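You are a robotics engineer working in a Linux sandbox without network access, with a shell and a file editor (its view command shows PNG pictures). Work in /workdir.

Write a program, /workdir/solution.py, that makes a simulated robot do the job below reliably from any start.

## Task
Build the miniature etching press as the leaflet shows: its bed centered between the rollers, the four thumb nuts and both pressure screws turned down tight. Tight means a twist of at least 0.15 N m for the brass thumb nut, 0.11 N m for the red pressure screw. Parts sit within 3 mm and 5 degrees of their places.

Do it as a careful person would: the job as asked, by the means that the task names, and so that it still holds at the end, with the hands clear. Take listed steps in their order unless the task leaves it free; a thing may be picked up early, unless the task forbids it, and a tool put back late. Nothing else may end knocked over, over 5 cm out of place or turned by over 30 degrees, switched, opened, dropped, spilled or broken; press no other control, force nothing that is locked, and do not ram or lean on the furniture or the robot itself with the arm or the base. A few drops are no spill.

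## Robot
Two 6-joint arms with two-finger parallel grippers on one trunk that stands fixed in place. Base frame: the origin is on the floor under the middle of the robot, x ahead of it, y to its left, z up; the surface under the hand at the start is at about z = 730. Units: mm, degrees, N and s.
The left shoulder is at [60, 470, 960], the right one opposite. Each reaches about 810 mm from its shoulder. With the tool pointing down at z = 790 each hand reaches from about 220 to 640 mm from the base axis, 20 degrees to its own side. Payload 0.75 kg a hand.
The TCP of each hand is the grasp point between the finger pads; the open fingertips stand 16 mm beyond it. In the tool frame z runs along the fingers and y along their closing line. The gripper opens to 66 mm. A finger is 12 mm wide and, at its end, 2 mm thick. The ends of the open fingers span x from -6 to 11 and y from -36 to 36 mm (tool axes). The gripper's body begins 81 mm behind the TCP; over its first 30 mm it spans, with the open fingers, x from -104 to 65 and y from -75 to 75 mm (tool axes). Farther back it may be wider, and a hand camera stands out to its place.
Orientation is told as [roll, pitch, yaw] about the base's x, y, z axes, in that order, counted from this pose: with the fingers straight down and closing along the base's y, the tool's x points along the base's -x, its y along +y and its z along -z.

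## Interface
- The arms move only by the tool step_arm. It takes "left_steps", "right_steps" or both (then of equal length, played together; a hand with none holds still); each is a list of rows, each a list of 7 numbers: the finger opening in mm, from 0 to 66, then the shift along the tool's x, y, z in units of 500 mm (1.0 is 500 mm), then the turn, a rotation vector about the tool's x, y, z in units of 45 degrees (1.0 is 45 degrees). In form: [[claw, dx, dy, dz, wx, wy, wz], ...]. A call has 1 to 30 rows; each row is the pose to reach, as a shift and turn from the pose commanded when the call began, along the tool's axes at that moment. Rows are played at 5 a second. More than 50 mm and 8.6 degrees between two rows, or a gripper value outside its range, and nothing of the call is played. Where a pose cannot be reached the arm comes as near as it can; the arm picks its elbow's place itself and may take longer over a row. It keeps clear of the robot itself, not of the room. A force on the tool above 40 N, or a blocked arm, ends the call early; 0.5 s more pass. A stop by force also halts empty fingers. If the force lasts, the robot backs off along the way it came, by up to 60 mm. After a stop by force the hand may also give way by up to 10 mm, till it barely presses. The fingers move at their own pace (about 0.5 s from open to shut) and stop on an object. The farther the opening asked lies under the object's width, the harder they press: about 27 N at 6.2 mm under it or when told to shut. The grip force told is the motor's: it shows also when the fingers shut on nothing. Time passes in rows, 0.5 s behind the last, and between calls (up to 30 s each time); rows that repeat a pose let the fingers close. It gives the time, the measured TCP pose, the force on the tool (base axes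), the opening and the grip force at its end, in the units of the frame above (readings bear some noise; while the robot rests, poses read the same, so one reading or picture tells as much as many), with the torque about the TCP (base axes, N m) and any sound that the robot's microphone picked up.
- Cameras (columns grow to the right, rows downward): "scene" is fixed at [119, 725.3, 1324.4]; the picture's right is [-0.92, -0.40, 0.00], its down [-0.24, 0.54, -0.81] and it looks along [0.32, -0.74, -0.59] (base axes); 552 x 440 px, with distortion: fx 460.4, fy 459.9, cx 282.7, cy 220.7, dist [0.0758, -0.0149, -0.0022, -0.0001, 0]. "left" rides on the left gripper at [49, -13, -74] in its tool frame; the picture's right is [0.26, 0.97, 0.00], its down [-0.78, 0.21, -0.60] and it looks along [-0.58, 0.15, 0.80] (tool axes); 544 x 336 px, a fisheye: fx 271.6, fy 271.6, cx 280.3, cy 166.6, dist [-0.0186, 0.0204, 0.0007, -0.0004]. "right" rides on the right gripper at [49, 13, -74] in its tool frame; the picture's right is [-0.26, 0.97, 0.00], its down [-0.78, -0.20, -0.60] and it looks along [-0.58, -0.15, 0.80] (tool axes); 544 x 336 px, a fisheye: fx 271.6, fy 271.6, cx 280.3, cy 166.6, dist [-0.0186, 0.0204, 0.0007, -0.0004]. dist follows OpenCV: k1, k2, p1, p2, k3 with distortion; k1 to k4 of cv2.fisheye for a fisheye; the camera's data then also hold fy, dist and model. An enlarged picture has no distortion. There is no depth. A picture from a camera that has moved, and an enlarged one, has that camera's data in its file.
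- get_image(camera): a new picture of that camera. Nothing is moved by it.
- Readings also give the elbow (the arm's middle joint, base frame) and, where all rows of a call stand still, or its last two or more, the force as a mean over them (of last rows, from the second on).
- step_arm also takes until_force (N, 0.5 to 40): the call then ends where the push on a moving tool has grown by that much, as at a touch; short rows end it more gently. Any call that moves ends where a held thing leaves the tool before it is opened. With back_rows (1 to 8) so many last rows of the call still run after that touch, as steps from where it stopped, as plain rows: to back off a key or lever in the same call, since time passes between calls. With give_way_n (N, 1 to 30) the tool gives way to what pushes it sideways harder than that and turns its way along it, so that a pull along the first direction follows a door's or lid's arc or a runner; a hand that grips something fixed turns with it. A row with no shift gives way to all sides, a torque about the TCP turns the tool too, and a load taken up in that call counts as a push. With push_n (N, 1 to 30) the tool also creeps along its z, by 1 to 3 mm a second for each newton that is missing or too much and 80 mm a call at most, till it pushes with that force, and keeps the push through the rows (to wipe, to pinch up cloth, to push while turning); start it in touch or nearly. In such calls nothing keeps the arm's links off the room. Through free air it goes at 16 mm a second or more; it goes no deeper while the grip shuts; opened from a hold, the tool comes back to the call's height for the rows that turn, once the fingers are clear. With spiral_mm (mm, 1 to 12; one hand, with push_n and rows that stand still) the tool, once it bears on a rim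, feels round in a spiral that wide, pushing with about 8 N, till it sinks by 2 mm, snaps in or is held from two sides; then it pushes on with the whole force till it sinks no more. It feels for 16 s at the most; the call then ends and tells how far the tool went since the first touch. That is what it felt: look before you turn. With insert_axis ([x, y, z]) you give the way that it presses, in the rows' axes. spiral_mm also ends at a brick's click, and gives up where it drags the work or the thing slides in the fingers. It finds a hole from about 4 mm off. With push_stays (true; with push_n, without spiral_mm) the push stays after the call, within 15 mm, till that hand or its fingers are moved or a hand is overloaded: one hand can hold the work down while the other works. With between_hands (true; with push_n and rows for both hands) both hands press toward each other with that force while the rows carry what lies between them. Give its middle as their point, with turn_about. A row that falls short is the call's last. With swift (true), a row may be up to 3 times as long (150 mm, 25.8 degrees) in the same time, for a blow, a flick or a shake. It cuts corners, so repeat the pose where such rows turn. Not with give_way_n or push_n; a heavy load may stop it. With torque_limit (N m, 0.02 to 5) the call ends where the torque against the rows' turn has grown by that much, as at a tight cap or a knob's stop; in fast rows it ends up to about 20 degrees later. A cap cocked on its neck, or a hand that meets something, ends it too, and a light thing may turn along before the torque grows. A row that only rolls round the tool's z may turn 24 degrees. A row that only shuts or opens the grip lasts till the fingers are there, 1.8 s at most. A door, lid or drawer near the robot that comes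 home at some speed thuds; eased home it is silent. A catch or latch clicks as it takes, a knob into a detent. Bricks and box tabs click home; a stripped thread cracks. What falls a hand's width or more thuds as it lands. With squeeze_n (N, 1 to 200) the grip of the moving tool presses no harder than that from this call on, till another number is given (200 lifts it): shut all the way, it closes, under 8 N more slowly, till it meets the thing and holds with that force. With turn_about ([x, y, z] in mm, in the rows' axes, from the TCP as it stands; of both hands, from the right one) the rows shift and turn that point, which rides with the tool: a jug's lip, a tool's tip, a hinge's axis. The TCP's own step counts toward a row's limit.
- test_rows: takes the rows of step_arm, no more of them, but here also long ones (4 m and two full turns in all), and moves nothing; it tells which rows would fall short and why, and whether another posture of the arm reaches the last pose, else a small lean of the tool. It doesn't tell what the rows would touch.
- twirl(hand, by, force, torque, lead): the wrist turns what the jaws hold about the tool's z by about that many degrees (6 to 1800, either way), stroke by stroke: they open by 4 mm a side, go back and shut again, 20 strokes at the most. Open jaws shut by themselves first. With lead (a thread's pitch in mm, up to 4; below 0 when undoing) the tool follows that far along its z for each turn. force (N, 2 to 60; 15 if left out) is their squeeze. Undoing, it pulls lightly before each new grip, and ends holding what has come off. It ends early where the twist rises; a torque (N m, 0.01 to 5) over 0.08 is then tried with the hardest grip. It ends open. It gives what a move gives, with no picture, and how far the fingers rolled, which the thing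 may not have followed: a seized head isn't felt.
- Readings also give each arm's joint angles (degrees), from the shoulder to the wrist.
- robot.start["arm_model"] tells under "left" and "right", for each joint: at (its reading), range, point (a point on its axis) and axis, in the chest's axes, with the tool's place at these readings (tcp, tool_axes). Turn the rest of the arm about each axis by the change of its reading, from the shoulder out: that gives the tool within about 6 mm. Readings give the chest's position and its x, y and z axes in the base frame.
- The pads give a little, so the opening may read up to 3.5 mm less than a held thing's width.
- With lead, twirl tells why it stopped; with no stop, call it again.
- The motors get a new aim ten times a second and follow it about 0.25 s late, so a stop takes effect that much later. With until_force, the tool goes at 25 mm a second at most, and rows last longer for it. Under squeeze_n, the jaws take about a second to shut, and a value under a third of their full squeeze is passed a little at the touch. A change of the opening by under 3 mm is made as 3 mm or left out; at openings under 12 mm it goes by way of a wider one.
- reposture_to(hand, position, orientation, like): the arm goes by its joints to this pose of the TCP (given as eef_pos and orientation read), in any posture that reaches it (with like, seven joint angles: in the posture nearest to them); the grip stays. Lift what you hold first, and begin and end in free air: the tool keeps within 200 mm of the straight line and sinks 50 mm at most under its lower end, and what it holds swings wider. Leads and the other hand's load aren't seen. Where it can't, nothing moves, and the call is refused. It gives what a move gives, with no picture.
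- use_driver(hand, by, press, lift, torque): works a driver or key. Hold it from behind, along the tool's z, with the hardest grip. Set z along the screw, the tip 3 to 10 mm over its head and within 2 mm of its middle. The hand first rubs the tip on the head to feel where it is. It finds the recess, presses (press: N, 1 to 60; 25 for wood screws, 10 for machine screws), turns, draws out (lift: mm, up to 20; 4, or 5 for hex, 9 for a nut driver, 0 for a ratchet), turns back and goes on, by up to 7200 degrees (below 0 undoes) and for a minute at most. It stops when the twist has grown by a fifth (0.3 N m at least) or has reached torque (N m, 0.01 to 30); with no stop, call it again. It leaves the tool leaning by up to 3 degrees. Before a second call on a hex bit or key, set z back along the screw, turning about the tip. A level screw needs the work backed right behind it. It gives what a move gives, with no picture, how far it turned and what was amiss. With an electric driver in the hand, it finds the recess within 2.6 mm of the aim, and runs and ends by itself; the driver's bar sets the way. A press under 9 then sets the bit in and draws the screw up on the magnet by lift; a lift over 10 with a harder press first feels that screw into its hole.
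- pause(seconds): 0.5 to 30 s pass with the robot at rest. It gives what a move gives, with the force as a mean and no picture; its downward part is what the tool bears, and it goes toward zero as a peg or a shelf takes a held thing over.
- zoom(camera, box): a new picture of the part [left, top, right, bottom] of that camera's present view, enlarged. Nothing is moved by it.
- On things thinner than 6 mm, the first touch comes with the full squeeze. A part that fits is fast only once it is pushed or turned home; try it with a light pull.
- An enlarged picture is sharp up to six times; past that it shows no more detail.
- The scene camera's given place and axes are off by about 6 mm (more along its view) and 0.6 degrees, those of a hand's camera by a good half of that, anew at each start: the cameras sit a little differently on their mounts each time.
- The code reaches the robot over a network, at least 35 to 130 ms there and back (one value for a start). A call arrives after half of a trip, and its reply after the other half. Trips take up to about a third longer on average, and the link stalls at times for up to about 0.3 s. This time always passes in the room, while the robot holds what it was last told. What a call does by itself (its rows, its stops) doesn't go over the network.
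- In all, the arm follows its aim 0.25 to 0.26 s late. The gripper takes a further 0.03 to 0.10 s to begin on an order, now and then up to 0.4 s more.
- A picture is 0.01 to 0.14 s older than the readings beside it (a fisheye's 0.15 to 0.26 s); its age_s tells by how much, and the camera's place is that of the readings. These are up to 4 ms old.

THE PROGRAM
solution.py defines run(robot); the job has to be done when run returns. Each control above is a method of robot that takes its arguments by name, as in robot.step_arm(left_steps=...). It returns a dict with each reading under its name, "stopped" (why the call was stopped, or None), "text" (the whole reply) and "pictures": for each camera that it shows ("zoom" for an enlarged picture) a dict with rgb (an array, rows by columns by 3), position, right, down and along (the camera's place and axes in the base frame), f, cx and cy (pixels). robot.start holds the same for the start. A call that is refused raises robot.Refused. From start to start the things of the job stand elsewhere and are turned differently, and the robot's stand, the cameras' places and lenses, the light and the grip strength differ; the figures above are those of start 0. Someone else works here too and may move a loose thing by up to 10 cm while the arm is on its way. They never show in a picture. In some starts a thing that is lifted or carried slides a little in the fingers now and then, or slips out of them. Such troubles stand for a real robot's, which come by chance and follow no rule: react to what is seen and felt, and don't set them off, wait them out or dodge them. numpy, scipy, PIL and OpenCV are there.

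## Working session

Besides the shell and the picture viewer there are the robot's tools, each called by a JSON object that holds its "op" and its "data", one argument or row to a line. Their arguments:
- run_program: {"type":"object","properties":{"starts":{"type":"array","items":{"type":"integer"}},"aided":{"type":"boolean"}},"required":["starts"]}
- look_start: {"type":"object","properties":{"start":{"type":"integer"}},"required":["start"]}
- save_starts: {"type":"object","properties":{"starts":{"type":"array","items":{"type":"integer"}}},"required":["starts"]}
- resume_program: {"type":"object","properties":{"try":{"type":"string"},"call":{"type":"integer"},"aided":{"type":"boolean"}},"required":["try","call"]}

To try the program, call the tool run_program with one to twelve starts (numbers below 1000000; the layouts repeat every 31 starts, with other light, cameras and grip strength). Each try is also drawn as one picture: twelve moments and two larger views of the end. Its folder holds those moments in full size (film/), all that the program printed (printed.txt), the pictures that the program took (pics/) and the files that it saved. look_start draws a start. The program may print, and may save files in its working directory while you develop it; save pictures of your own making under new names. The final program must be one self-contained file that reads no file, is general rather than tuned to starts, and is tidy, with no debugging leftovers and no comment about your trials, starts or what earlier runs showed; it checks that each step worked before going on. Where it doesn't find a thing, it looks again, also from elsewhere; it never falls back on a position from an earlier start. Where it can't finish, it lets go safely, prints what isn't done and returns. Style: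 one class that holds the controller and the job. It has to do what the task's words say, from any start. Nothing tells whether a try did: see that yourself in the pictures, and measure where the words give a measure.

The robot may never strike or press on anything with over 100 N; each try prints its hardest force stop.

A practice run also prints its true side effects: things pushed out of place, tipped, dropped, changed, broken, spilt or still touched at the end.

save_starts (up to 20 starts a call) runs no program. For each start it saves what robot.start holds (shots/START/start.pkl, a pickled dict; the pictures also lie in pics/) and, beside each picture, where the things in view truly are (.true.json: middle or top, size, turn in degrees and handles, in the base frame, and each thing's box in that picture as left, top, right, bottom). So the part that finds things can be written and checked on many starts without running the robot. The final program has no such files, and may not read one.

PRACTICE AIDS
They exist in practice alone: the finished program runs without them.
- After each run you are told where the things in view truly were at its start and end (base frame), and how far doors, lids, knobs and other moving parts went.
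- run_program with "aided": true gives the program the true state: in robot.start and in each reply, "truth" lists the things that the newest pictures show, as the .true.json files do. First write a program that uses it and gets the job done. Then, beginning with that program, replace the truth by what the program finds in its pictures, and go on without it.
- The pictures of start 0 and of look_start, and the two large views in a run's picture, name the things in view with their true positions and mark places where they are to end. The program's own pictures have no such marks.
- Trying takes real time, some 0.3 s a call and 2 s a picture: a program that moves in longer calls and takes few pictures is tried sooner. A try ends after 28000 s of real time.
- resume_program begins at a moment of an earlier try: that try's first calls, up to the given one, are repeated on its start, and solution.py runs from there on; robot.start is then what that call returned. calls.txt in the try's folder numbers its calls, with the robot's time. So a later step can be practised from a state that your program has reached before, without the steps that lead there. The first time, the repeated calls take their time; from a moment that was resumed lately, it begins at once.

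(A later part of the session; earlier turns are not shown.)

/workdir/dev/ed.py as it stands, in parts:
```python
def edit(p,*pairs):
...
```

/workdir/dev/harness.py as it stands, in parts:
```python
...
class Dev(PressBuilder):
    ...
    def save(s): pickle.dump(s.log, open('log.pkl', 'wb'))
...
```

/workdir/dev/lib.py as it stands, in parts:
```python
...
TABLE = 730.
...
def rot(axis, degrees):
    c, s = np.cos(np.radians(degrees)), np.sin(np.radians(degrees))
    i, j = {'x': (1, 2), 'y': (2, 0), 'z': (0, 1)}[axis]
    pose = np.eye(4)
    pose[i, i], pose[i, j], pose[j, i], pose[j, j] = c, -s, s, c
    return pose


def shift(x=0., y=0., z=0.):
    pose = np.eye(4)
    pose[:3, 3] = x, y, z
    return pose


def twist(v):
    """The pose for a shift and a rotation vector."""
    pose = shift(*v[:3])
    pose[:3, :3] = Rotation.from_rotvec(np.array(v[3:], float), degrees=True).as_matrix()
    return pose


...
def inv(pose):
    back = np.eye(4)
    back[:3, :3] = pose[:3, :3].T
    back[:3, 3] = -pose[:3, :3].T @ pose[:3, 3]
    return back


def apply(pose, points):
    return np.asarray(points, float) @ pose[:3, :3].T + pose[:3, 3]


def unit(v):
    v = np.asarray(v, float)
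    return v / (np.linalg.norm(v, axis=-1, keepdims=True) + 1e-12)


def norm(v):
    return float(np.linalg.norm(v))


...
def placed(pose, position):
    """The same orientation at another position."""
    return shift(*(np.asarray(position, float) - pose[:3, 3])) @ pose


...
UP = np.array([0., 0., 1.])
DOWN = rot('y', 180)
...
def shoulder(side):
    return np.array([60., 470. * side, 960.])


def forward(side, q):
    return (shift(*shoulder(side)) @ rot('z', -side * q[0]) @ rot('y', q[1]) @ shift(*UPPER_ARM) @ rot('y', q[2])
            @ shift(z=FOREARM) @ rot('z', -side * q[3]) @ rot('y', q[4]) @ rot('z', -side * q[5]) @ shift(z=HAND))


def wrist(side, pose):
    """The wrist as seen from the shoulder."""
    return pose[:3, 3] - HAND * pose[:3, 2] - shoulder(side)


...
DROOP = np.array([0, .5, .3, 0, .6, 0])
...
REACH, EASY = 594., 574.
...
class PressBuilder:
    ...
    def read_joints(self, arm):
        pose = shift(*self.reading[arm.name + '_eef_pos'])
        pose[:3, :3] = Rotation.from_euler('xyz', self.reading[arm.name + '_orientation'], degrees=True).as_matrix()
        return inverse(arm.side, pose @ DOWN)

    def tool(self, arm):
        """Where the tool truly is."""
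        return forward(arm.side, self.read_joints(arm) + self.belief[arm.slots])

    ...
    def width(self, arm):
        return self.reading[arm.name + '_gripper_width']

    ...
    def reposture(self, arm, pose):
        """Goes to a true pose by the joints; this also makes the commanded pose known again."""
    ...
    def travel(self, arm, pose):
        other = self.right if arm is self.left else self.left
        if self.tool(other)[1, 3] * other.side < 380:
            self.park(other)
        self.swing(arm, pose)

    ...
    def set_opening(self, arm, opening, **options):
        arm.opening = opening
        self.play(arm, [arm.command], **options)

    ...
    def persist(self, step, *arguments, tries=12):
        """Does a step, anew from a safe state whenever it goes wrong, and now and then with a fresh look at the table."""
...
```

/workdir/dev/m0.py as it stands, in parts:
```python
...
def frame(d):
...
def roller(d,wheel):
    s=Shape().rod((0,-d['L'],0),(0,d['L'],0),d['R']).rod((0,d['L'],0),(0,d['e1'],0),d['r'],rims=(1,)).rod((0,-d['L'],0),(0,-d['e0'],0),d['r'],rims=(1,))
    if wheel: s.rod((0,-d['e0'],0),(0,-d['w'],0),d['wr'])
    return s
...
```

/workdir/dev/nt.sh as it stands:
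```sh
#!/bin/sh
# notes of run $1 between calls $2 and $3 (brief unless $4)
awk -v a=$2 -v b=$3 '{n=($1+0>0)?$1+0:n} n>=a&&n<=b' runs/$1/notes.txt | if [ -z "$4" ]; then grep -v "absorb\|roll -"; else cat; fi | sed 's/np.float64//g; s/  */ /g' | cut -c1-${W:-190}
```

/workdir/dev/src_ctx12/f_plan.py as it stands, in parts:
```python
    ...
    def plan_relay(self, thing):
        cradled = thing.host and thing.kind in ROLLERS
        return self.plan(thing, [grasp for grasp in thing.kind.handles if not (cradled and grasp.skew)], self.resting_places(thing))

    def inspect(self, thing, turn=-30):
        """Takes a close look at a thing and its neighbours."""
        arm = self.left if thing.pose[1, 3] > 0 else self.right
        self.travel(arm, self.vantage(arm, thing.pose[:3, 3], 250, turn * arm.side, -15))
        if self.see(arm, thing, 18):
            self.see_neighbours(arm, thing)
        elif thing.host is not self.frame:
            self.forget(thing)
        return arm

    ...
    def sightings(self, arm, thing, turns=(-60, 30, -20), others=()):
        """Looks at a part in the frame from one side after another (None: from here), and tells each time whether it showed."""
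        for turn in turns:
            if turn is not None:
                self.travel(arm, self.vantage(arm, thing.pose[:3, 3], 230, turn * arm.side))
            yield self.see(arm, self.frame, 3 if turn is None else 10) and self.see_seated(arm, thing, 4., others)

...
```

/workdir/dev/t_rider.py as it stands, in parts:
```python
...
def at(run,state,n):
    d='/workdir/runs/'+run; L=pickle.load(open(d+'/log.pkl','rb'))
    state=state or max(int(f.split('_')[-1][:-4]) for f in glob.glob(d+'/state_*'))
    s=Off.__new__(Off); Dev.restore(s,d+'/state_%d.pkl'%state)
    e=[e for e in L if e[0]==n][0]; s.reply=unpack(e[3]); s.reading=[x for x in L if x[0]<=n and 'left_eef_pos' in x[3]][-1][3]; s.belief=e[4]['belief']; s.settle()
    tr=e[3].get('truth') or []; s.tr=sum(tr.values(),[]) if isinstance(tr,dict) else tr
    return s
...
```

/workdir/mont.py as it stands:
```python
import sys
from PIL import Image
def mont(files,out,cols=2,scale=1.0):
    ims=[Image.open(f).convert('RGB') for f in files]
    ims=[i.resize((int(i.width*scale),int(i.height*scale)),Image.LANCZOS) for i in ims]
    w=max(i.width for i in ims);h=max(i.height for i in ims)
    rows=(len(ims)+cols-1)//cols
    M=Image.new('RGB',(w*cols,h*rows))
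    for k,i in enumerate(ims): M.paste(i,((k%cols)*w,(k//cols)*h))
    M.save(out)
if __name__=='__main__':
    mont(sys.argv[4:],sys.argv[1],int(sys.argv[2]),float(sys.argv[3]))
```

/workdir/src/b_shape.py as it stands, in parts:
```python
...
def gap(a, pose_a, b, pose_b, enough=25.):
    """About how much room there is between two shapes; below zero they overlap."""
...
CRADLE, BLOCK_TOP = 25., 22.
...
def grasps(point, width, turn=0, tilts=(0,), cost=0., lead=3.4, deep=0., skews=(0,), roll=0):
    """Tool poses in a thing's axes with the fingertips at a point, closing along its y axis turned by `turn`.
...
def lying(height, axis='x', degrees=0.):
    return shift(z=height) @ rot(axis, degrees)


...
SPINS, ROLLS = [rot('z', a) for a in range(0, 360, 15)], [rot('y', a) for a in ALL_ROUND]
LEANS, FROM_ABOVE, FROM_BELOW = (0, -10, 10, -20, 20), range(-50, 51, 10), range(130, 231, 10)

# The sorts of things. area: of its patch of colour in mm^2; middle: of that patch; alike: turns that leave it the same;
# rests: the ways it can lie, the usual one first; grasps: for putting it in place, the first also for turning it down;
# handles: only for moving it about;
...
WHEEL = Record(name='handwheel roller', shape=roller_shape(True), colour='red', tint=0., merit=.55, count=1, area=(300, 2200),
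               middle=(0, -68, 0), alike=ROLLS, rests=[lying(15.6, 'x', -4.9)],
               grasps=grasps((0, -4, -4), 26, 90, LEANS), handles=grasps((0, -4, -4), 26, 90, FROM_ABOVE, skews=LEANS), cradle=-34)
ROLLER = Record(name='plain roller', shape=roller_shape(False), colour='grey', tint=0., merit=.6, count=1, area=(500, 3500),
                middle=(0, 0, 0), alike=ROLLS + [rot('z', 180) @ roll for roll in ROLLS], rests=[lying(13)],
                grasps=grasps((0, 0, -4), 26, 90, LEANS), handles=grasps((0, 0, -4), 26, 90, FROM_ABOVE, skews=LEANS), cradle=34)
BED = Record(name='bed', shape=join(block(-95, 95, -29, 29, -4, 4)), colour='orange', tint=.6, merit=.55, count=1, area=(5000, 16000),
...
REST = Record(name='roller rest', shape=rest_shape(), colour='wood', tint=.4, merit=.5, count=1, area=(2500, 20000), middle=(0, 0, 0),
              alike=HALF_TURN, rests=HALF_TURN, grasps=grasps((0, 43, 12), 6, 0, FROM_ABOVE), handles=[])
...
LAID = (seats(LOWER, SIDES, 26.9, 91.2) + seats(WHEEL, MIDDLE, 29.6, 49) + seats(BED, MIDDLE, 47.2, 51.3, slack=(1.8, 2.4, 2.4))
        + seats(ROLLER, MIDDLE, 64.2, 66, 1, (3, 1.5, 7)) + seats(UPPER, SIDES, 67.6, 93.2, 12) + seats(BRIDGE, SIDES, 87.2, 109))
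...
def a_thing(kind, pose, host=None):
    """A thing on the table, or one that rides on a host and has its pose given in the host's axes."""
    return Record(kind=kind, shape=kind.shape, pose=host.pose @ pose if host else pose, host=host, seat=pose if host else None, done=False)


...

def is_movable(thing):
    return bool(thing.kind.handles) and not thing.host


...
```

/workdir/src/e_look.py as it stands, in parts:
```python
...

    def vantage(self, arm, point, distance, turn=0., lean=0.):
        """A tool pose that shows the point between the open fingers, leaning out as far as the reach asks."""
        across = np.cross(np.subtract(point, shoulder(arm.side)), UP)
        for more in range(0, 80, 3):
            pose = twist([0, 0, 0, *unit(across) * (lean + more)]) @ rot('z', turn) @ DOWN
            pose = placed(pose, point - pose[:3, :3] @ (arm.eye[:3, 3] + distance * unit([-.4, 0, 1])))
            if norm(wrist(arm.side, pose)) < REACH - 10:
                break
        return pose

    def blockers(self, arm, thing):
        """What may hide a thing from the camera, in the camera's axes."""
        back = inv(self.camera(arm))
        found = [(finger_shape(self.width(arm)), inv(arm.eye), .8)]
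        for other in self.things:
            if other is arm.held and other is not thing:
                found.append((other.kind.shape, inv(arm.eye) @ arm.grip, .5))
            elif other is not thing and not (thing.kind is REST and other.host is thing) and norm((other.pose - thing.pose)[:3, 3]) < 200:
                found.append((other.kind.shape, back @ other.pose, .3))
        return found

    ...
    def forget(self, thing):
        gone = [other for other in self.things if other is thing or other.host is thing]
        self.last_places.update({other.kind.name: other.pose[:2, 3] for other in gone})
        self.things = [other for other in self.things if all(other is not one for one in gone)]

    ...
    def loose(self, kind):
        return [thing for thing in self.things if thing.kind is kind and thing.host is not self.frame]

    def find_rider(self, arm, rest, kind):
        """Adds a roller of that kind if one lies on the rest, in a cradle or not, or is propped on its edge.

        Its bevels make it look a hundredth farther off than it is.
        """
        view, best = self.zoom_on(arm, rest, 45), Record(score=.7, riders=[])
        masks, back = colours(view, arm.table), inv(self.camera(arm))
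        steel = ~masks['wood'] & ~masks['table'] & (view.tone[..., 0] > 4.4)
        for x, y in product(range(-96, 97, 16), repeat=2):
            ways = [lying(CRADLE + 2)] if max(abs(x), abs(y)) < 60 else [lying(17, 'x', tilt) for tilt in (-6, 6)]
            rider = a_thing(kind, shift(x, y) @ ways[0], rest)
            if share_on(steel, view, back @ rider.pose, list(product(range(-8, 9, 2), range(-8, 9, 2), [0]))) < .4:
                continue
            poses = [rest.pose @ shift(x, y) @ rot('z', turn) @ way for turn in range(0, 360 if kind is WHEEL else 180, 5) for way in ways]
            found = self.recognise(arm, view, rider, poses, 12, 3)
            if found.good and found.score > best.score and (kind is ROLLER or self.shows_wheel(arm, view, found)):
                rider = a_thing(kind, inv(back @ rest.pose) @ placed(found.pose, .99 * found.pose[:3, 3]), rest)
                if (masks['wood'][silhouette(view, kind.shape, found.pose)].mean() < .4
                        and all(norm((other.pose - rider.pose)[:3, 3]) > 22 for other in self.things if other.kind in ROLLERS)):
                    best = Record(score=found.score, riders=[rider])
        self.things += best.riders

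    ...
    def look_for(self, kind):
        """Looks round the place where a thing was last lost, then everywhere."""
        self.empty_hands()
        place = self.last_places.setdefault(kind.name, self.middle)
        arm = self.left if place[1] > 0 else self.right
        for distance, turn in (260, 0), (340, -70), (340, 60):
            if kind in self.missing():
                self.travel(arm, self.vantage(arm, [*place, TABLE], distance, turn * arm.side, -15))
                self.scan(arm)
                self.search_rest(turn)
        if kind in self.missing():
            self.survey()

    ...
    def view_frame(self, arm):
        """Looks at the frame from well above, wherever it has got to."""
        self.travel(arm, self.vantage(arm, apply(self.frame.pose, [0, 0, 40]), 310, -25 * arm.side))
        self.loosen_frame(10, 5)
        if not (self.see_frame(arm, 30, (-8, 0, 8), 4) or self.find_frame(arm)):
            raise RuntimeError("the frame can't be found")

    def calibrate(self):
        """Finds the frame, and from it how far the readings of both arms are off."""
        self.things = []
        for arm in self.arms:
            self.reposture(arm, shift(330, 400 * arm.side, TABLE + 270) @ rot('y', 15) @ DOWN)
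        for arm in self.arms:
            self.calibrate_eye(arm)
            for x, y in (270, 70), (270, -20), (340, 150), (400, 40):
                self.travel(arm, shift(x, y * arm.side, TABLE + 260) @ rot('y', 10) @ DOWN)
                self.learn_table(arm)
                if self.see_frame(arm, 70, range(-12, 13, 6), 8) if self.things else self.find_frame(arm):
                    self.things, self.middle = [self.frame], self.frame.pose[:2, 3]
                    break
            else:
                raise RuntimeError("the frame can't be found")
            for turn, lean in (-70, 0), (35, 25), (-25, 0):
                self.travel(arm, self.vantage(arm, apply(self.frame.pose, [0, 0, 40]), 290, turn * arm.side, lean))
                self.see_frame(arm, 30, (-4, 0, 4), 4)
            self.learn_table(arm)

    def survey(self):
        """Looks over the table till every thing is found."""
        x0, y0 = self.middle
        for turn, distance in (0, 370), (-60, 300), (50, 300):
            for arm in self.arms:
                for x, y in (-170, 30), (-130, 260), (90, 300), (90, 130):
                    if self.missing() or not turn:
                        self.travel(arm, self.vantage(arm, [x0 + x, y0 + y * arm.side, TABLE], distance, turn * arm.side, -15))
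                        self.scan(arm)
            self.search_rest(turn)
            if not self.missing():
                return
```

```bash
cd /workdir; python3 mont.py pics/a.png 3 0.9 runs/064_start186/v0318.jpg runs/064_start186/v0320.jpg runs/064_start186/v0324.jpg; for s in 191 197; do grep -A12 "STOP" runs/064_start$s/notes.txt | cut -c1-170 | grep -v absorb; done; grep -B4 -A6 "STOP\|pose was out" runs/064_start198/notes.txt | cut -c1-220
```

```text
839 STOP stopped in row 8 (right hand): the held thing left the tool; the commanded pose is now the measured one
839 !!!! FAILED RuntimeError('stopped in row 8 (right hand): the held thing left the tool; the commanded pose is now the measured one') t 1201.0 ['screw_on', 'fetch', 'ta
842 rise 104 [  0.63  -0.27 109.76]
846 id +thumb nut s0.83 n277 b0.00 i0.98 t1.00 w1.00 [ 500.9  -358.46  737.  ]
846 -- take right thumb nut [ 500.9  -358.46  737.  ] cost 0.0 tilt 0 t 1208.4
849 see thumb nut s0.87 n211 t1.00 b0.00 [-0.59  0.45 -0.83  1.04  0.16 -1.35]
851 hop err [-2.02  1.72 -2.68] [ 0.07  0.1  -0.12] droop [ 0.3   0.67  0.64 -0.1   0.19  0.25]
852 see thumb nut s0.69 n429 t1.00 b0.00 [ 0.12  0.3   0.26  0.17 -0.12  0.04]
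853 hop err [0.47 1.04 2.58] [ 0.09 -0.35 -0.04] droop [ 0.4   0.43  0.72 -0.17  0.14  0.36]
854 see thumb nut s0.70 n430 t1.00 b0.00 [-0.   -0.05 -0.06  0.01 -0.22  4.19]
856 STOP stopped in row 8 (right hand): the held thing left the tool; the commanded pose is now the measured one
856 !!!! FAILED RuntimeError('stopped in row 8 (right hand): the held thing left the tool; the commanded pose is now the measured one') t 1293.8 ['screw_on', 'fetch', 'ta
859 rise 106 [ -0.6    0.85 108.36]
863 id +thumb nut s0.85 n303 b0.00 i0.98 t1.00 w1.00 [ 313.02 -198.75  737.  ]
863 -- take right thumb nut [ 313.02 -198.75  737.  ] cost 0.0 tilt 0 t 1301.9
866 see thumb nut s0.89 n211 t1.00 b0.00 [ 2.08 -0.24 -0.41 -0.92  0.77 -1.5 ]
868 hop err [-2.64 -0.1  -0.34] [ 0.12 -0.04  0.03] droop [ 0.35  0.32  0.77 -0.21  0.28  0.55]
869 see thumb nut s0.77 n429 t1.00 b0.00 [ 1.63 -0.09 -1.05 -0.56  0.97  0.91]
870 hop err [1.56 0.84 2.24] [-0.04 -0.34 -0.07] droop [ 0.3   0.15  0.7  -0.21  0.32  0.45]
871 see thumb nut s0.74 n431 t1.00 b0.00 [ 0.15 -0.03  0.16 -0.43  0.72 -4.16]
164 sink 24.7 short -0.3 moved [  0.13   0.17 -24.96] F [0.9, 1.4, 1.5]
182 rise 100 [ 3.97 -6.29 99.86]
183 see frame s0.91 n388 t0.91 b0.00 [ 2.01 -2.88  0.4   0.14 -0.01 20.58]
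183 absorb right frame score 0.91 chi 0.1 inn [ 0.23  0.64  0.4   0.13 -0.03 -0.01] [ 0.14  0.02  0.27 -0.6  -0.65  0.54] [313.56 -23.46  -3.52]
183 !!!! FAILED RuntimeError('a pose was out of reach') t 239.1 ['place_frame', 'bring_frame', 'move_frame', 'move_frame', 'drive', 'play', 'follow']
186 rise 15 [ 3.93 -4.93 15.48]
191 see frame s0.91 n732 t0.95 b0.00 [ 0.44  3.07 -1.18  0.26 -0.09  7.87]
191 absorb left frame score 0.91 chi 0.2 inn [ 1.09  1.79 -1.18  0.25 -0.11 -0.02] [-0.31 -0.06 -0.19  1.54 -0.66  1.15] [313.41 -22.26  -3.63]
191 ==== MARK place_frame  t 249.4
191 -- take right lower bearing [ 400.83 -478.08  739.  ] cost 0.0 tilt 0 t 249.4
196 see lower bearing s0.86 n529 t1.00 b0.00 [ 0.83  1.56 -1.46  0.77  1.   -0.  ]
--
852 roll 6 op 0 (4,)  t 1278 tip [ 33.14 -41.26  97.4 ] left 271 F [1.4, 0.5, -0.5] Mz 0.21 w 18.3 29.0 
853 roll 6 op 0 (4,)  t 1279 tip [ 34.18 -41.8   97.7 ] left 266 F [-2.0, -4.5, -0.4] Mz 0.21 w 17.7 29.0 
854 roll 6 op 0 (4,)  t 1280 tip [ 34.99 -42.57  97.41] left 260 F [-1.0, -3.5, -0.5] Mz 0.3 w 17.7 29.1 
855 roll 6 op 0 (4,)  t 1281 tip [ 36.33 -43.72  97.51] left 253 F [-1.4, -5.2, -0.6] Mz -0.02 w 16.7 27.5 
856 STOP stopped in row 3 (right hand): the held thing left the tool; the commanded pose is now the measured one
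856 roll 6 op 0 (4,)  t 1283 tip [ 43.02 -46.2   99.32] left 247 F [-1.1, -1.3, 0.2] Mz 0.02 w 0.0 21.6 stopped in row 3 (right hand): the held thing left the tool; the commanded pose is now the measured one
857 tighten False thumb nut 0 idle [0.07 0.13 0.12] [ 0.16  0.1   0.1   0.19 -0.13 -0.09]
859 rise 40 [-0.18  0.23 46.12]
862 see frame s0.79 n147 t0.98 b0.00 [ 0.52 -1.15 -1.22 -0.71 -0.16 -0.68]
862 absorb right frame score 0.79 chi 1.2 inn [ 0.48 -1.26 -1.22 -0.71 -0.16 -0.65] [ 0.08  0.26 -0.45 -0.62 -0.26  0.26] [314.51 -21.98  -3.6 ]
863 see_seated True s0.75 thumb nut [ 29.99 -42.16 101.12] tilt 0.6
```

View /workdir/pics/a.png

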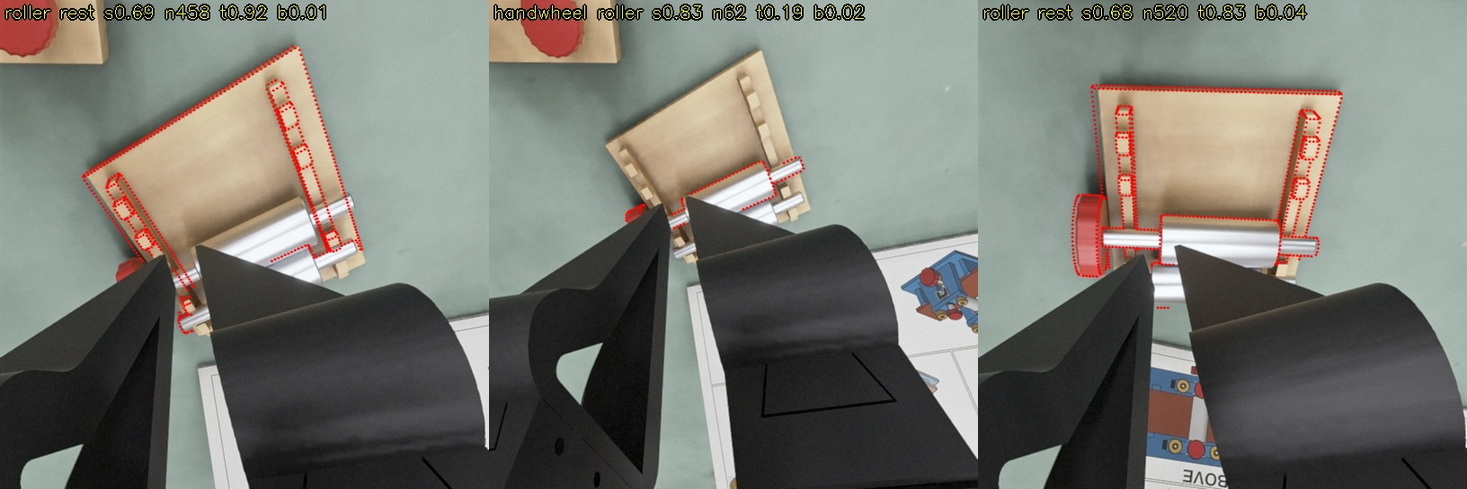

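```bash
cd /workdir; grep -n "self.vantage" src/*.py; python3 - <<'E'
exec(open('dev/ed.py').read())
edit('src/e_look.py',
(('    def vantage(self','    def blockers('),'''    def look_at(self, arm, point, distance, turn, lean=0.):
        """Brings a point into view between the fingers, opened if they are empty, leaning out as far as the reach asks."""
        across = np.cross(np.subtract(point, shoulder(arm.side)), UP)
        for more in range(0, 80, 3):
            pose = twist([0, 0, 0, *unit(across) * (lean + more)]) @ rot('z', turn * arm.side) @ DOWN
            pose = placed(pose, point - pose[:3, :3] @ (arm.eye[:3, 3] + distance * unit([-.4, 0, 1])))
            if norm(wrist(arm.side, pose)) < REACH - 10:
                break
        self.travel(arm, pose)
        if not arm.held and arm.opening < 66:
            self.set_opening(arm, 66)

'''),
('self.travel(arm, self.vantage(arm, [*place, TABLE], distance, turn * arm.side, -15))','self.look_at(arm, [*place, TABLE], distance, turn, -15)'),
('self.travel(arm, self.vantage(arm, apply(self.frame.pose, [0, 0, 40]), 310, -25 * arm.side))','self.look_at(arm, apply(self.frame.pose, [0, 0, 40]), 310, -25)'),
('self.travel(arm, self.vantage(arm, apply(self.frame.pose, [0, 0, 40]), 290, turn * arm.side, lean))','self.look_at(arm, apply(self.frame.pose, [0, 0, 40]), 290, turn, lean)'),
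('self.travel(arm, self.vantage(arm, [x0 + x, y0 + y * arm.side, TABLE], distance, turn * arm.side, -15))','self.look_at(arm, [x0 + x, y0 + y * arm.side, TABLE], distance, turn, -15)'))
edit('src/f_plan.py',
('self.travel(arm, self.vantage(arm, thing.pose[:3, 3], 250, turn * arm.side, -15))','self.look_at(arm, thing.pose[:3, 3], 250, turn, -15)'),
('self.travel(arm, self.vantage(arm, thing.pose[:3, 3], 230, turn * arm.side))','self.look_at(arm, thing.pose[:3, 3], 230, turn)'))
edit('src/b_shape.py',
('''range(130, 231, 10)

''','''range(130, 231, 10)
ROLLER_HANDLES = grasps((0, 0, 6.5), 62, cost=25)

'''),
('''               grasps=grasps((0, -4, -4), 26, 90, LEANS), handles=grasps((0, -4, -4), 26, 90, FROM_ABOVE, skews=LEANS), cradle=-34)''',
'''               grasps=grasps((0, -4, -4), 26, 90, LEANS), handles=grasps((0, -4, -4), 26, 90, FROM_ABOVE, skews=LEANS) + BY_THE_ENDS)'''),
("rests=[lying(15.6, 'x', -4.9)],","rests=[lying(15.6, 'x', -4.9)], cradle=-34,"),
('''                grasps=grasps((0, 0, -4), 26, 90, LEANS), handles=grasps((0, 0, -4), 26, 90, FROM_ABOVE, skews=LEANS), cradle=34)''',
'''                grasps=grasps((0, 0, -4), 26, 90, LEANS), handles=grasps((0, 0, -4), 26, 90, FROM_ABOVE, skews=LEANS) + BY_THE_ENDS)'''),
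("rests=[lying(13)],","rests=[lying(13)], cradle=34,"),
('ROLLER_HANDLES','BY_THE_ENDS'))
E
grep -n vantage dev/*.py | grep -v "dev/lib\|final_" | cut -c1-120 | head
cat > dev/x27.py <<'E'
def run(robot):
    s=Dev(robot,'064_start186/state_286')
    s.forget(s.loose(WHEEL)[0]); s.n=312
    for a in s.arms: a.command=forward(a.side,s.read_joints(a)-DROOP); a.opening=s.width(a); s.reposture(a,s.tool(a))
    try:
        s.persist(s.lay, LAID[2],tries=6)
    except RuntimeError as e: print('gave up',e)
    finally: s.save()
E
./build.sh x27; cat > dev/t_ends.py <<'E'
exec(open('/workdir/dev/t_rider.py').read().split("if __name__")[0])
s=at('064_start186',608,343); w=s.loose(WHEEL)[0]; print(w.seat)
p=s.plan_relay(w); print(p.cost); T=w.pose@p.tool; print(p.grasp.width,T)
E
python3 dev/t_ends.py
```

```text
src/e_look.py:385:                self.travel(arm, self.vantage(arm, [*place, TABLE], distance, turn * arm.side, -15))
src/e_look.py:408:        self.travel(arm, self.vantage(arm, apply(self.frame.pose, [0, 0, 40]), 310, -25 * arm.side))
src/e_look.py:429:                self.travel(arm, self.vantage(arm, apply(self.frame.pose, [0, 0, 40]), 290, turn * arm.side, lean))
src/e_look.py:440:                        self.travel(arm, self.vantage(arm, [x0 + x, y0 + y * arm.side, TABLE], distance, turn * arm.side, -15))
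src/f_plan.py:218:        self.travel(arm, self.vantage(arm, thing.pose[:3, 3], 250, turn * arm.side, -15))
src/f_plan.py:504:                self.travel(arm, self.vantage(arm, thing.pose[:3, 3], 230, turn * arm.side))
dev/sol_051.py:835:    def vantage(self, arm, point, distance, turn=0., lean=0.):
dev/sol_051.py:1140:                self.travel(arm, self.vantage(arm, [*place, TABLE], distance, turn * arm.side, -15))
dev/sol_051.py:1162:        self.travel(arm, self.vantage(arm, apply(self.frame.pose, [0, 0, 40]), 310, -25 * arm.side))
dev/sol_051.py:1183:                self.travel(arm, self.vantage(arm, apply(self.frame.pose, [0, 0, 40]), 290, turn * a
dev/sol_051.py:1193:                        self.travel(arm, self.vantage(arm, [x0 + x, y0 + y * arm.side, TABLE], dista
dev/sol_051.py:1412:        self.travel(arm, self.vantage(arm, thing.pose[:3, 3], 250, -30 * arm.side, -15))
dev/sol_051.py:1648:                self.travel(arm, self.vantage(arm, thing.pose[:3, 3], 230, turn * arm.side))
dev/x23.py:21:                s.travel(s.right,s.vantage(s.right,t.pose[:3,3],260,0,-15)); s.zoom(s.right,apply(inv(s.ca
[[ 1.    0.04  0.    8.82]
 [-0.04  1.    0.01  5.23]
 [ 0.   -0.01  1.   19.36]
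 [ 0.    0.    0.    1.  ]]
26.624781528116415
62 [[  -0.91   -0.23    0.33  621.61]
 [  -0.21    0.97    0.07 -156.76]
 [  -0.34   -0.01   -0.94  771.66]
 [   0.      0.      0.      1.  ]]
```

```bash
cd /workdir; cat dev/t_rider2.py; python3 - <<'E'
exec(open('dev/ed.py').read())
edit('src/e_look.py',
('''        """Adds a roller of that kind if one lies on the rest, in a cradle or not, or is propped on its edge.

        Its bevels make it look a hundredth farther off than it is.
        """
''','''        """Adds a roller of that kind if one lies on the rest, in a cradle or not, or is propped on its edge."""
'''),
('''                rider = a_thing(kind, inv(back @ rest.pose) @ placed(found.pose, .99 * found.pose[:3, 3]), rest)
''','''                depths = [inv(back @ rest.pose) @ placed(found.pose, share * found.pose[:3, 3]) for share in np.arange(.96, 1.02, .002)]
                rider = a_thing(kind, [pose for pose in depths if pose is depths[0] or is_above_rest(kind, pose)][-1], rest)
'''))
edit('src/b_shape.py',
('''def is_movable(thing):''','''def is_above_rest(kind, pose):
    """Whether a roller with this pose in the rest's axes sinks neither into the rest nor into the table."""
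    return min(gap(kind.shape, pose, REST.shape, np.eye(4), 1), apply(pose, kind.shape.corners)[:, 2].min()) > -.7


def is_movable(thing):'''))
E
./build.sh x27; python3 dev/t_rider2.py
```

```text
__name__='x'; exec(open('/workdir/dev/t_rider.py').read())
_rec=Off.recognise
def rec(s,arm,view,thing,*a):
    f=_rec(s,arm,view,thing,*a)
    if thing.kind in ROLLERS: s.sc.append(round(f.score,2))
    return f
Off.recognise=rec
C=[('060_start%d'%st,0,n) for st,n in {0:235,2:249,4:241,5:271,6:254,7:189,8:299,10:251}.items()]
C+=[('061_start4',400,n) for n in (411,420,430,467,501,535,579,664,963)]+[('061_start61',547,n) for n in (560,597)]
for run,st,n in C:
    s=at(run,st,n); a=s.right; s.sc=[]
    if a.held: s.forget(a.held); a.held=None
    rest=s.loose(REST)[0]; ok=s.see(a,rest,18)
    T={t['name']:t for t in s.tr}; R=([t for k,t in T.items() if 'rest' in k]+[dict(centre=rest.pose[:3,3])])[0]
    for kind in ROLLERS:
        if kind in s.missing():
            t=time.time(); s.find_rider(a,rest,kind); r=s.loose(kind)
            print(run,n,ok,kind.name,'%.1fs'%(time.time()-t),len(s.sc),sorted(s.sc)[-4:],r and (r[0].seat[:3,3],r[0].seat[:3,1]),'true',[((inv(rest.pose)[:3,:3]@(np.subtract(t['centre'],[*R['centre'][:2],TABLE]))).round(1),t['tilt']) for k,t in T.items() if kind.name.split()[0] in k and 'tilt' in t or kind.name.split()[0] in k and t.update(tilt=0) is None])
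060_start0 235 True handwheel roller 5.1s 20 [0.54, 0.55, 0.87, 0.87] (array([-34.72,  -3.59,  25.33]), array([ 0.01,  1.  , -0.03])) true [(array([-35. , -13.4,  25. ]), 11)]
060_start2 249 True plain roller 2.4s 16 [0.79, 0.8, 0.82, 0.97] (array([23.86, -6.91, 30.96]), array([ 0.03,  1.  , -0.  ])) true [(array([24.2, -6.6, 32. ]), 11)]
060_start4 241 True handwheel roller 6.8s 24 [0.79, 0.79, 0.79, 0.79] (array([-12.92,  -7.91,  26.18]), array([-0.42,  0.91,  0.02])) true [(array([ -7.7, -17.8,  25. ]), 122)]
060_start5 271 True handwheel roller 8.3s 34 [0.84, 0.94, 0.96, 0.97] (array([-35.25,  -4.2 ,  27.33]), array([ 0.02,  1.  , -0.04])) true [(array([-33.9, -15.3,  25. ]), 34)]
060_start6 254 True plain roller 2.6s 18 [0.85, 0.86, 0.87, 0.87] (array([22.29, -7.88, 31.3 ]), array([0.01, 1.  , 0.01])) true [(array([22.6, -8.4, 32. ]), 11)]
060_start7 189 True handwheel roller 9.1s 33 [0.75, 0.77, 0.78, 0.78] (array([-43.91,  -9.25,  33.28]), array([ 0.01,  1.  , -0.03])) true [(array([-44.1, -19.8,  32. ]), 11)]
060_start8 299 True plain roller 3.7s 22 [0.9, 0.91, 0.91, 0.91] (array([34.09, -3.83, 24.38]), array([-0.,  1., -0.])) true [(array([34.9, -4.2, 25. ]), 11)]
060_start10 251 True plain roller 2.3s 17 [0.92, 0.92, 0.92, 0.92] (array([ 21.67, -10.  ,  38.91]), array([0.02, 1.  , 0.  ])) true [(array([ 25.1, -12.5,  32. ]), 11)]
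061_start4 411 True plain roller 1.3s 5 [0.32, 0.33, 0.36, 0.4] [] true [(array([ 80.3, -30.3,  18. ]), 35)]
061_start4 420 True plain roller 2.2s 11 [0.8, 0.8, 0.8, 0.82] (array([ 79.94, -27.38,  16.29]), array([-0.99,  0.02,  0.12])) true [(array([ 80. , -30.9,  18. ]), 35)]
061_start4 430 True plain roller 0.5s 2 [0.39, 0.44] [] true [(array([ 80.1, -30.7,  18. ]), 35)]
061_start4 467 True plain roller 1.1s 4 [0.27, 0.36, 0.36, 0.47] [] true [(array([ 80.1, -30.7,  18. ]), 35)]
061_start4 501 True plain roller 2.4s 12 [0.74, 0.74, 0.79, 0.8] (array([ 80.08, -27.34,  15.91]), array([-0.99,  0.02,  0.12])) true [(array([ 80.1, -30.9,  18. ]), 35)]
061_start4 535 True plain roller 0.5s 2 [0.39, 0.55] [] true [(array([ 80. , -31.1,  18. ]), 35)]
061_start4 579 True plain roller 0.5s 2 [0.41, 0.47] [] true [(array([ 80.2, -30.6,  18. ]), 35)]
061_start4 664 True plain roller 0.8s 3 [0.3, 0.34, 0.44] [] true [(array([ 81.9, -16.3,  17. ]), 12)]
061_start4 963 True plain roller 1.0s 5 [0.47, 0.5, 0.58, 0.72] (array([ 81.63, -14.28,  16.23]), array([-0.91, -0.4 ,  0.1 ])) true [(array([ 84.1, -16.1,  17. ]), 9)]
061_start61 560 True plain roller 0.9s 6 [0.23, 0.31, 0.32, 0.4] [] true [(array([50.7, -6.6, 29. ]), 124)]
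061_start61 597 True plain roller 2.2s 14 [0.87, 0.87, 0.91, 0.91] (array([37.85, -1.82, 30.64]), array([-0.2 ,  0.98, -0.01])) true [(array([52.7, -5.6, 29. ]), 124)]
```

```bash
cd /workdir; python3 - <<'E'
exec(open('dev/ed.py').read())
edit('src/e_look.py',
('''                depths = [inv(back @ rest.pose) @ placed(found.pose, share * found.pose[:3, 3]) for share in np.arange(.96, 1.02, .002)]
                rider = a_thing(kind, [pose for pose in depths if pose is depths[0] or is_above_rest(kind, pose)][-1], rest)
''','''                rider = a_thing(kind, seat_on_rest(back @ rest.pose, found.pose), rest)
'''))
edit('src/b_shape.py',
(('def is_above_rest','def is_movable(thing):'),'''def seat_on_rest(rest, roller):
    """A roller's pose on the rest, from theirs in a camera's axes.

    Its bevels make it look a hundredth farther off than it is, and across both rails it can lie no lower than in a cradle.
    """
    seat = inv(rest) @ placed(roller, .99 * roller[:3, 3])
    across = abs(seat[0, 3]) < 55 and 54 * abs(seat[1, 1]) - abs(seat[1, 3]) > 40
    sight = (inv(rest) - seat)[:3, 3]
    return shift(*sight * across * max(CRADLE - seat[2, 3], 0) / sight[2]) @ seat


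'''))
E
sed -i "s/^C+=\[('061_start4'/C+=[('064_start186',608,320)]+[('061_start4'/; s/    if a.held: s.forget(a.held); a.held=None/    if a.held: s.forget(a.held); a.held=None\n    if '186' in run: s.forget(s.loose(WHEEL)[0])/" dev/t_rider2.py; ./build.sh x27; python3 dev/t_rider2.py | cut -c1-230 | grep -v "\[\] true"
```

```text
060_start0 235 True handwheel roller 5.0s 20 [0.54, 0.55, 0.87, 0.87] (array([-34.87,  -3.55,  25.75]), array([ 0.01,  1.  , -0.03])) true [(array([-35. , -13.4,  25. ]), 11)]
060_start2 249 True plain roller 2.3s 16 [0.79, 0.8, 0.82, 0.97] (array([25.28, -7.99, 25.51]), array([ 0.03,  1.  , -0.  ])) true [(array([24.2, -6.6, 32. ]), 11)]
060_start4 241 True handwheel roller 6.4s 24 [0.79, 0.79, 0.79, 0.79] (array([-12.7 ,  -7.98,  25.27]), array([-0.42,  0.91,  0.02])) true [(array([ -7.7, -17.8,  25. ]), 122)]
060_start5 271 True handwheel roller 8.0s 34 [0.84, 0.94, 0.96, 0.97] (array([-34.57,  -4.37,  25.  ]), array([ 0.02,  1.  , -0.04])) true [(array([-33.9, -15.3,  25. ]), 34)]
060_start6 254 True plain roller 2.5s 18 [0.85, 0.86, 0.87, 0.87] (array([22.29, -7.88, 31.3 ]), array([0.01, 1.  , 0.01])) true [(array([22.6, -8.4, 32. ]), 11)]
060_start7 189 True handwheel roller 8.6s 33 [0.75, 0.77, 0.78, 0.78] (array([-43.29,  -9.36,  30.77]), array([ 0.01,  1.  , -0.03])) true [(array([-44.1, -19.8,  32. ]), 11)]
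060_start8 299 True plain roller 3.3s 22 [0.9, 0.91, 0.91, 0.91] (array([33.71, -3.81, 25.  ]), array([-0.,  1., -0.])) true [(array([34.9, -4.2, 25. ]), 11)]
060_start10 251 True plain roller 2.2s 17 [0.92, 0.92, 0.92, 0.92] (array([ 23.99, -10.75,  32.31]), array([0.02, 1.  , 0.  ])) true [(array([ 25.1, -12.5,  32. ]), 11)]
064_start186 320 True handwheel roller 2.2s 12 [0.77, 0.77, 0.79, 0.81] (array([ 5.12,  6.92, 25.  ]), array([0.03, 1.  , 0.01])) true [(array([ 6.6, -6.8, 25. ]), 34)]
061_start4 420 True plain roller 2.1s 11 [0.8, 0.8, 0.8, 0.82] (array([ 79.78, -27.42,  17.21]), array([-0.99,  0.02,  0.12])) true [(array([ 80. , -30.9,  18. ]), 35)]
061_start4 501 True plain roller 2.3s 12 [0.74, 0.74, 0.79, 0.8] (array([ 79.61, -27.42,  17.76]), array([-0.99,  0.02,  0.12])) true [(array([ 80.1, -30.9,  18. ]), 35)]
061_start4 963 True plain roller 1.0s 5 [0.47, 0.5, 0.58, 0.72] (array([ 83.41, -14.64,  13.65]), array([-0.91, -0.4 ,  0.1 ])) true [(array([ 84.1, -16.1,  17. ]), 9)]
061_start61 597 True plain roller 2.1s 14 [0.87, 0.87, 0.91, 0.91] (array([42.46, -1.28, 25.  ]), array([-0.2 ,  0.98, -0.01])) true [(array([52.7, -5.6, 29. ]), 124)]
```

{"op": "resume_program", "data": {
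  "try": "064_start186",
  "call": 312,
  "aided": true
}}

```text
start 186: the program ran to its end; ended at 530 s after 79 calls; force stops 0; side effects: none; picture: runs/065_start186/film.png
truly, at the start (base frame, mm): handwheel roller middle [567.0, -181.0, 755.0], turned -78.0 degrees; miniature press bed middle [524.0, 153.0, 734.0], turned -96.0 degrees; plain steel roller middle [631.0, -158.0, 755.0], turned -78.0 degrees; brass lower bearing middle [387.0, -49.0, 739.0], turned -52.0 degrees; black upper bearing middle [461.0, 235.0, 741.0], turned 49.0 degrees; press bridge middle [509.0, 374.0, 736.0], turned 41.0 degrees; brass lower bearing middle [623.0, 229.0, 739.0], turned 142.0 degrees; black upper bearing middle [547.0, 238.0, 741.0], turned -111.0 degrees; press bridge middle [366.0, 377.0, 736.0], turned -75.0 degrees; brass thumb nut middle [458.0, -86.0, 737.0], turned -87.0 degrees; brass thumb nut middle [347.0, -113.0, 737.0], turned -63.0 degrees; red pressure screw middle [482.0, -220.0, 758.0], turned -107.0 degrees; brass thumb nut middle [388.0, -219.0, 737.0], turned -67.0 degrees; brass thumb nut middle [333.0, -214.0, 737.0], turned -107.0 degrees; red pressure screw middle [468.0, -270.0, 758.0], turned -107.0 degrees; screw block middle [475.0, -245.0, 741.0], turned -107.0 degrees
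truly, at the end (base frame, mm): handwheel roller middle [327.0, -28.0, 759.0], turned -86.0 degrees; miniature press bed middle [524.0, 153.0, 734.0], turned -96.0 degrees; brass lower bearing middle [329.0, -59.0, 756.0], turned -86.0 degrees; black upper bearing middle [461.0, 235.0, 741.0], turned 49.0 degrees; press bridge middle [509.0, 374.0, 736.0], turned 41.0 degrees; brass lower bearing middle [323.0, 25.0, 756.0], turned -86.0 degrees; black upper bearing middle [547.0, 238.0, 741.0], turned -111.0 degrees; press bridge middle [366.0, 377.0, 736.0], turned -75.0 degrees; brass thumb nut middle [458.0, -86.0, 737.0], turned -87.0 degrees; brass thumb nut middle [347.0, -113.0, 737.0], turned -63.0 degrees; brass thumb nut middle [388.0, -219.0, 737.0], turned -67.0 degrees; brass thumb nut middle [333.0, -214.0, 737.0], turned -107.0 degrees; red pressure screw middle [468.0, -270.0, 758.0], turned -107.0 degrees; miniature press frame middle [326.0, -17.0, 781.0], turned -86.0 degrees; screw block middle [475.0, -245.0, 741.0], turned -107.0 degrees; roller rest middle [598.0, -163.0, 743.0], turned -78.0 degrees
```

```bash
cd /workdir; W=170 dev/nt.sh 065_start186 312 395 | grep -v "see handwheel roller s0.[4-6]" | head -70
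```

```text
319 id -handwheel s0.78 n104 b0.00 i0.97 t0.52 w0.75 [ 616.31 -154.97 745.6 ]
322 see roller rest s0.62 n540 t0.88 b0.00 [-3.21 1.46 -0.52 0.73 0.61 0.58]
323 see screw block s0.97 n59 t0.98 b0.00 [-2.6 2.59 0.2 0.19 0.08 0.38]
324 see handwheel roller s0.86 n126 t0.46 b0.00 [ 7.66 4.06 -1.92 0.8 -0. -1.91]
324 see handwheel roller s0.85 n127 t0.46 b0.00 [ 7.61 -11.87 -1.8 0.08 -0. -2.34]
324 see handwheel roller s0.86 n126 t0.46 b0.00 [-7.59 19.66 -3.2 -0.83 0. -2.97]
324 see handwheel roller s0.87 n126 t0.46 b0.00 [-7.7 3.69 -3.11 -0.8 0. -2.88]
324 see handwheel roller s0.86 n126 t0.46 b0.00 [ -7.76 -12.28 -2.97 -0.71 0. -2.84]
324 -- take right handwheel roller [ 610.58 -152.66 755.89] cost 26.2 tilt 20 t 429.1
328 see roller rest s0.66 n498 t0.77 b0.03 [-0.95 -3.02 2.7 1.12 0.33 0.66]
330 hop err [-1.1 4.36 1.09] [-0.5 -0.35 -0.46] droop [ 0.31 0.36 0.43 0.26 0.12 -0.33]
331 see roller rest s0.61 n529 t0.75 b0.05 [ 0.49 0.35 -0.18 1.19 1.91 -0.23]
332 hop err [-0.12 -2.31 -1.22] [0.29 0.23 0.01] droop [ 0.24 0.37 0.53 0.15 0.2 -0.32]
333 see roller rest s0.59 n488 t0.74 b0.05 [ 0.15 -0.2 0.07 0.67 1.33 0.16]
334 hop err [-0.42 -0.24 -1.15] [0.11 0.32 0.15] droop [ 0.24 0.52 0.34 0.18 0.45 -0.25]
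335 see roller rest s0.58 n507 t0.75 b0.05 [0.05 0.05 0.22 0.43 1.51 0.01]
337 sink 16.3 short 0.6 moved [ 0.24 0.04 -15.67] F [0.8, 1.1, 3.1]
339 rise 40 [-1.94 -0.19 30.43]
340 held handwheel s0.75 n184 change [ 1.21 0.21 -2.94 -0.21 -0.2 -0.08] pos [ 2.03 0.21 25.91] w 62.7
340 -- aside handwheel roller
344 held handwheel s0.85 n180 change [ 0.68 -0.27 -1.56 0.56 0. 0.15] pos [ 1.35 -0.07 27.47] w 62.7
345 hop err [-1.2 2.36 -1.71] [-0.27 -0.08 -0.29] droop [ 0.24 0.46 0.81 0.2 -0.07 -0.14]
348 sink 8.3 short 1.5 moved [ 1.99 -0.76 -6.75] F [-4.3, 0.5, 6.8]
352 rise 40 [ 1.48 0.38 41.66]
352 let go handwheel roller [ 0.5 0.3 -0.5] [-0.1 -0.1 0.2] [0. 0. 0.] [ 1.4 0.6 41.5]
353 see handwheel roller s0.76 n174 t0.39 b0.08 [-0.69 0.33 -0.21 -0.62 -0.05 0.55]
353 put at [ 480. -460. 745.6]
353 -- take right handwheel roller [ 481.75 -457.12 745.6 ] cost 0.1 tilt 5 t 479.1
357 see handwheel roller s0.84 n131 t0.10 b0.24 [-1.23 -0.41 -1.19 -0.97 0.01 -0.1 ]
359 hop err [2.1 1.21 0.63] [ 0.42 -0.44 -0.16] droop [ 0.08 0.42 0.26 0.15 0.13 -0.18]
360 see handwheel roller s0.85 n184 t0.08 b0.18 [ 1.07 -0.25 0.41 0.46 -0.01 0.09]
361 hop err [-1.99 0.96 -2.02] [-0.13 0.24 -0.25] droop [ 0.2 0.49 0.45 0.05 0.03 -0.13]
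362 see handwheel roller s0.86 n209 t0.11 b0.13 [ 0.04 0.48 0.01 -0.95 0.01 -0.15]
363 hop err [1. 0.78 1.93] [ 0.17 -0.29 -0.01] droop [ 0.22 0.34 0.43 0.16 0.01 -0.2 ]
364 see handwheel roller s0.87 n189 t0.11 b0.19 [-0.49 -0.14 -0.1 -1.04 -0. 0.01]
365 hop err [-1.07 0.27 -0.7 ] [-0.2 0.17 -0.18] droop [ 0.25 0.38 0.46 0.14 0.09 -0.25]
366 see handwheel roller s0.88 n207 t0.12 b0.15 [ 0.5 0.25 -0.29 -0.66 0. -0.01]
368 sink 21.4 short -1.2 moved [ 1.42 0.14 -22.65] F [-1.6, 0.4, 2.6]
370 rise 40 [-1.63 0.27 36.22]
371 held handwheel s0.82 n172 change [ 0.2 -0.3 -0.01 -0.89 0. -0.15] pos [-0.15 -0.2 10.59] w 25.1
371 -- insert right handwheel roller [ 0. 0. 29.6] t 505.1
375 held handwheel s0.87 n172 change [ 0.07 -0.04 -0.15 0.05 -0. 0.11] pos [-0.11 -0.28 10.74] w 25.1
376 see frame s0.87 n406 t0.94 b0.00 [ 1.46 2.73 -1.14 -0.05 -0.07 0.25]
377 hop err [-2.66 3.07 -2.07] [ 0.06 -0.28 0.09] droop [0.38 0.72 0.31 0.12 0.1 0.42]
378 hop err [ 1.5 -0.62 0. ] [ 0.12 -0.15 0.18] droop [ 0.2 0.64 0.47 0.12 -0.16 0.43]
379 held handwheel s0.84 n162 change [-0.01 -0.05 0.02 0.03 -0. 0.01] pos [-0.05 -0.27 10.72] w 25.1
380 see frame s0.84 n386 t0.92 b0.00 [ 1.66 -0.57 -0.21 -0. -0.2 -0.02]
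382 sink 7.1 short -1.6 moved [-0.06 -0.68 -8.72] F [-0.5, 0.6, 0.2]
385 sink 13.8 short 0.5 moved [ 0.77 0.53 -13.36] F [0.1, 1.7, 5.6]
385 inserted [ 0.72 -0.33 0.46 0.16 0.01 -0.07]
389 rise 40 [ 1.03 -0.31 39.29]
389 let go handwheel roller [ 0. 0.1 -0.2] [ 0.5 0.5 -0.2] [ 0.4 1. -0.3] [ 1. 0.8 39.3]
390 see frame s0.84 n489 t0.89 b0.00 [-0.25 0.14 0.83 0.02 0.03 0.08]
391 see_seated True s0.83 handwheel roller [-0.35 -0.57 29.77] tilt 0.5
391 seated 1 handwheel roller [-0.35 -0.57 0.17] 0.5 TRUE [ 0.2 -11. 29. ]
391 ==== MARK lay handwheel roller t 529.4
```

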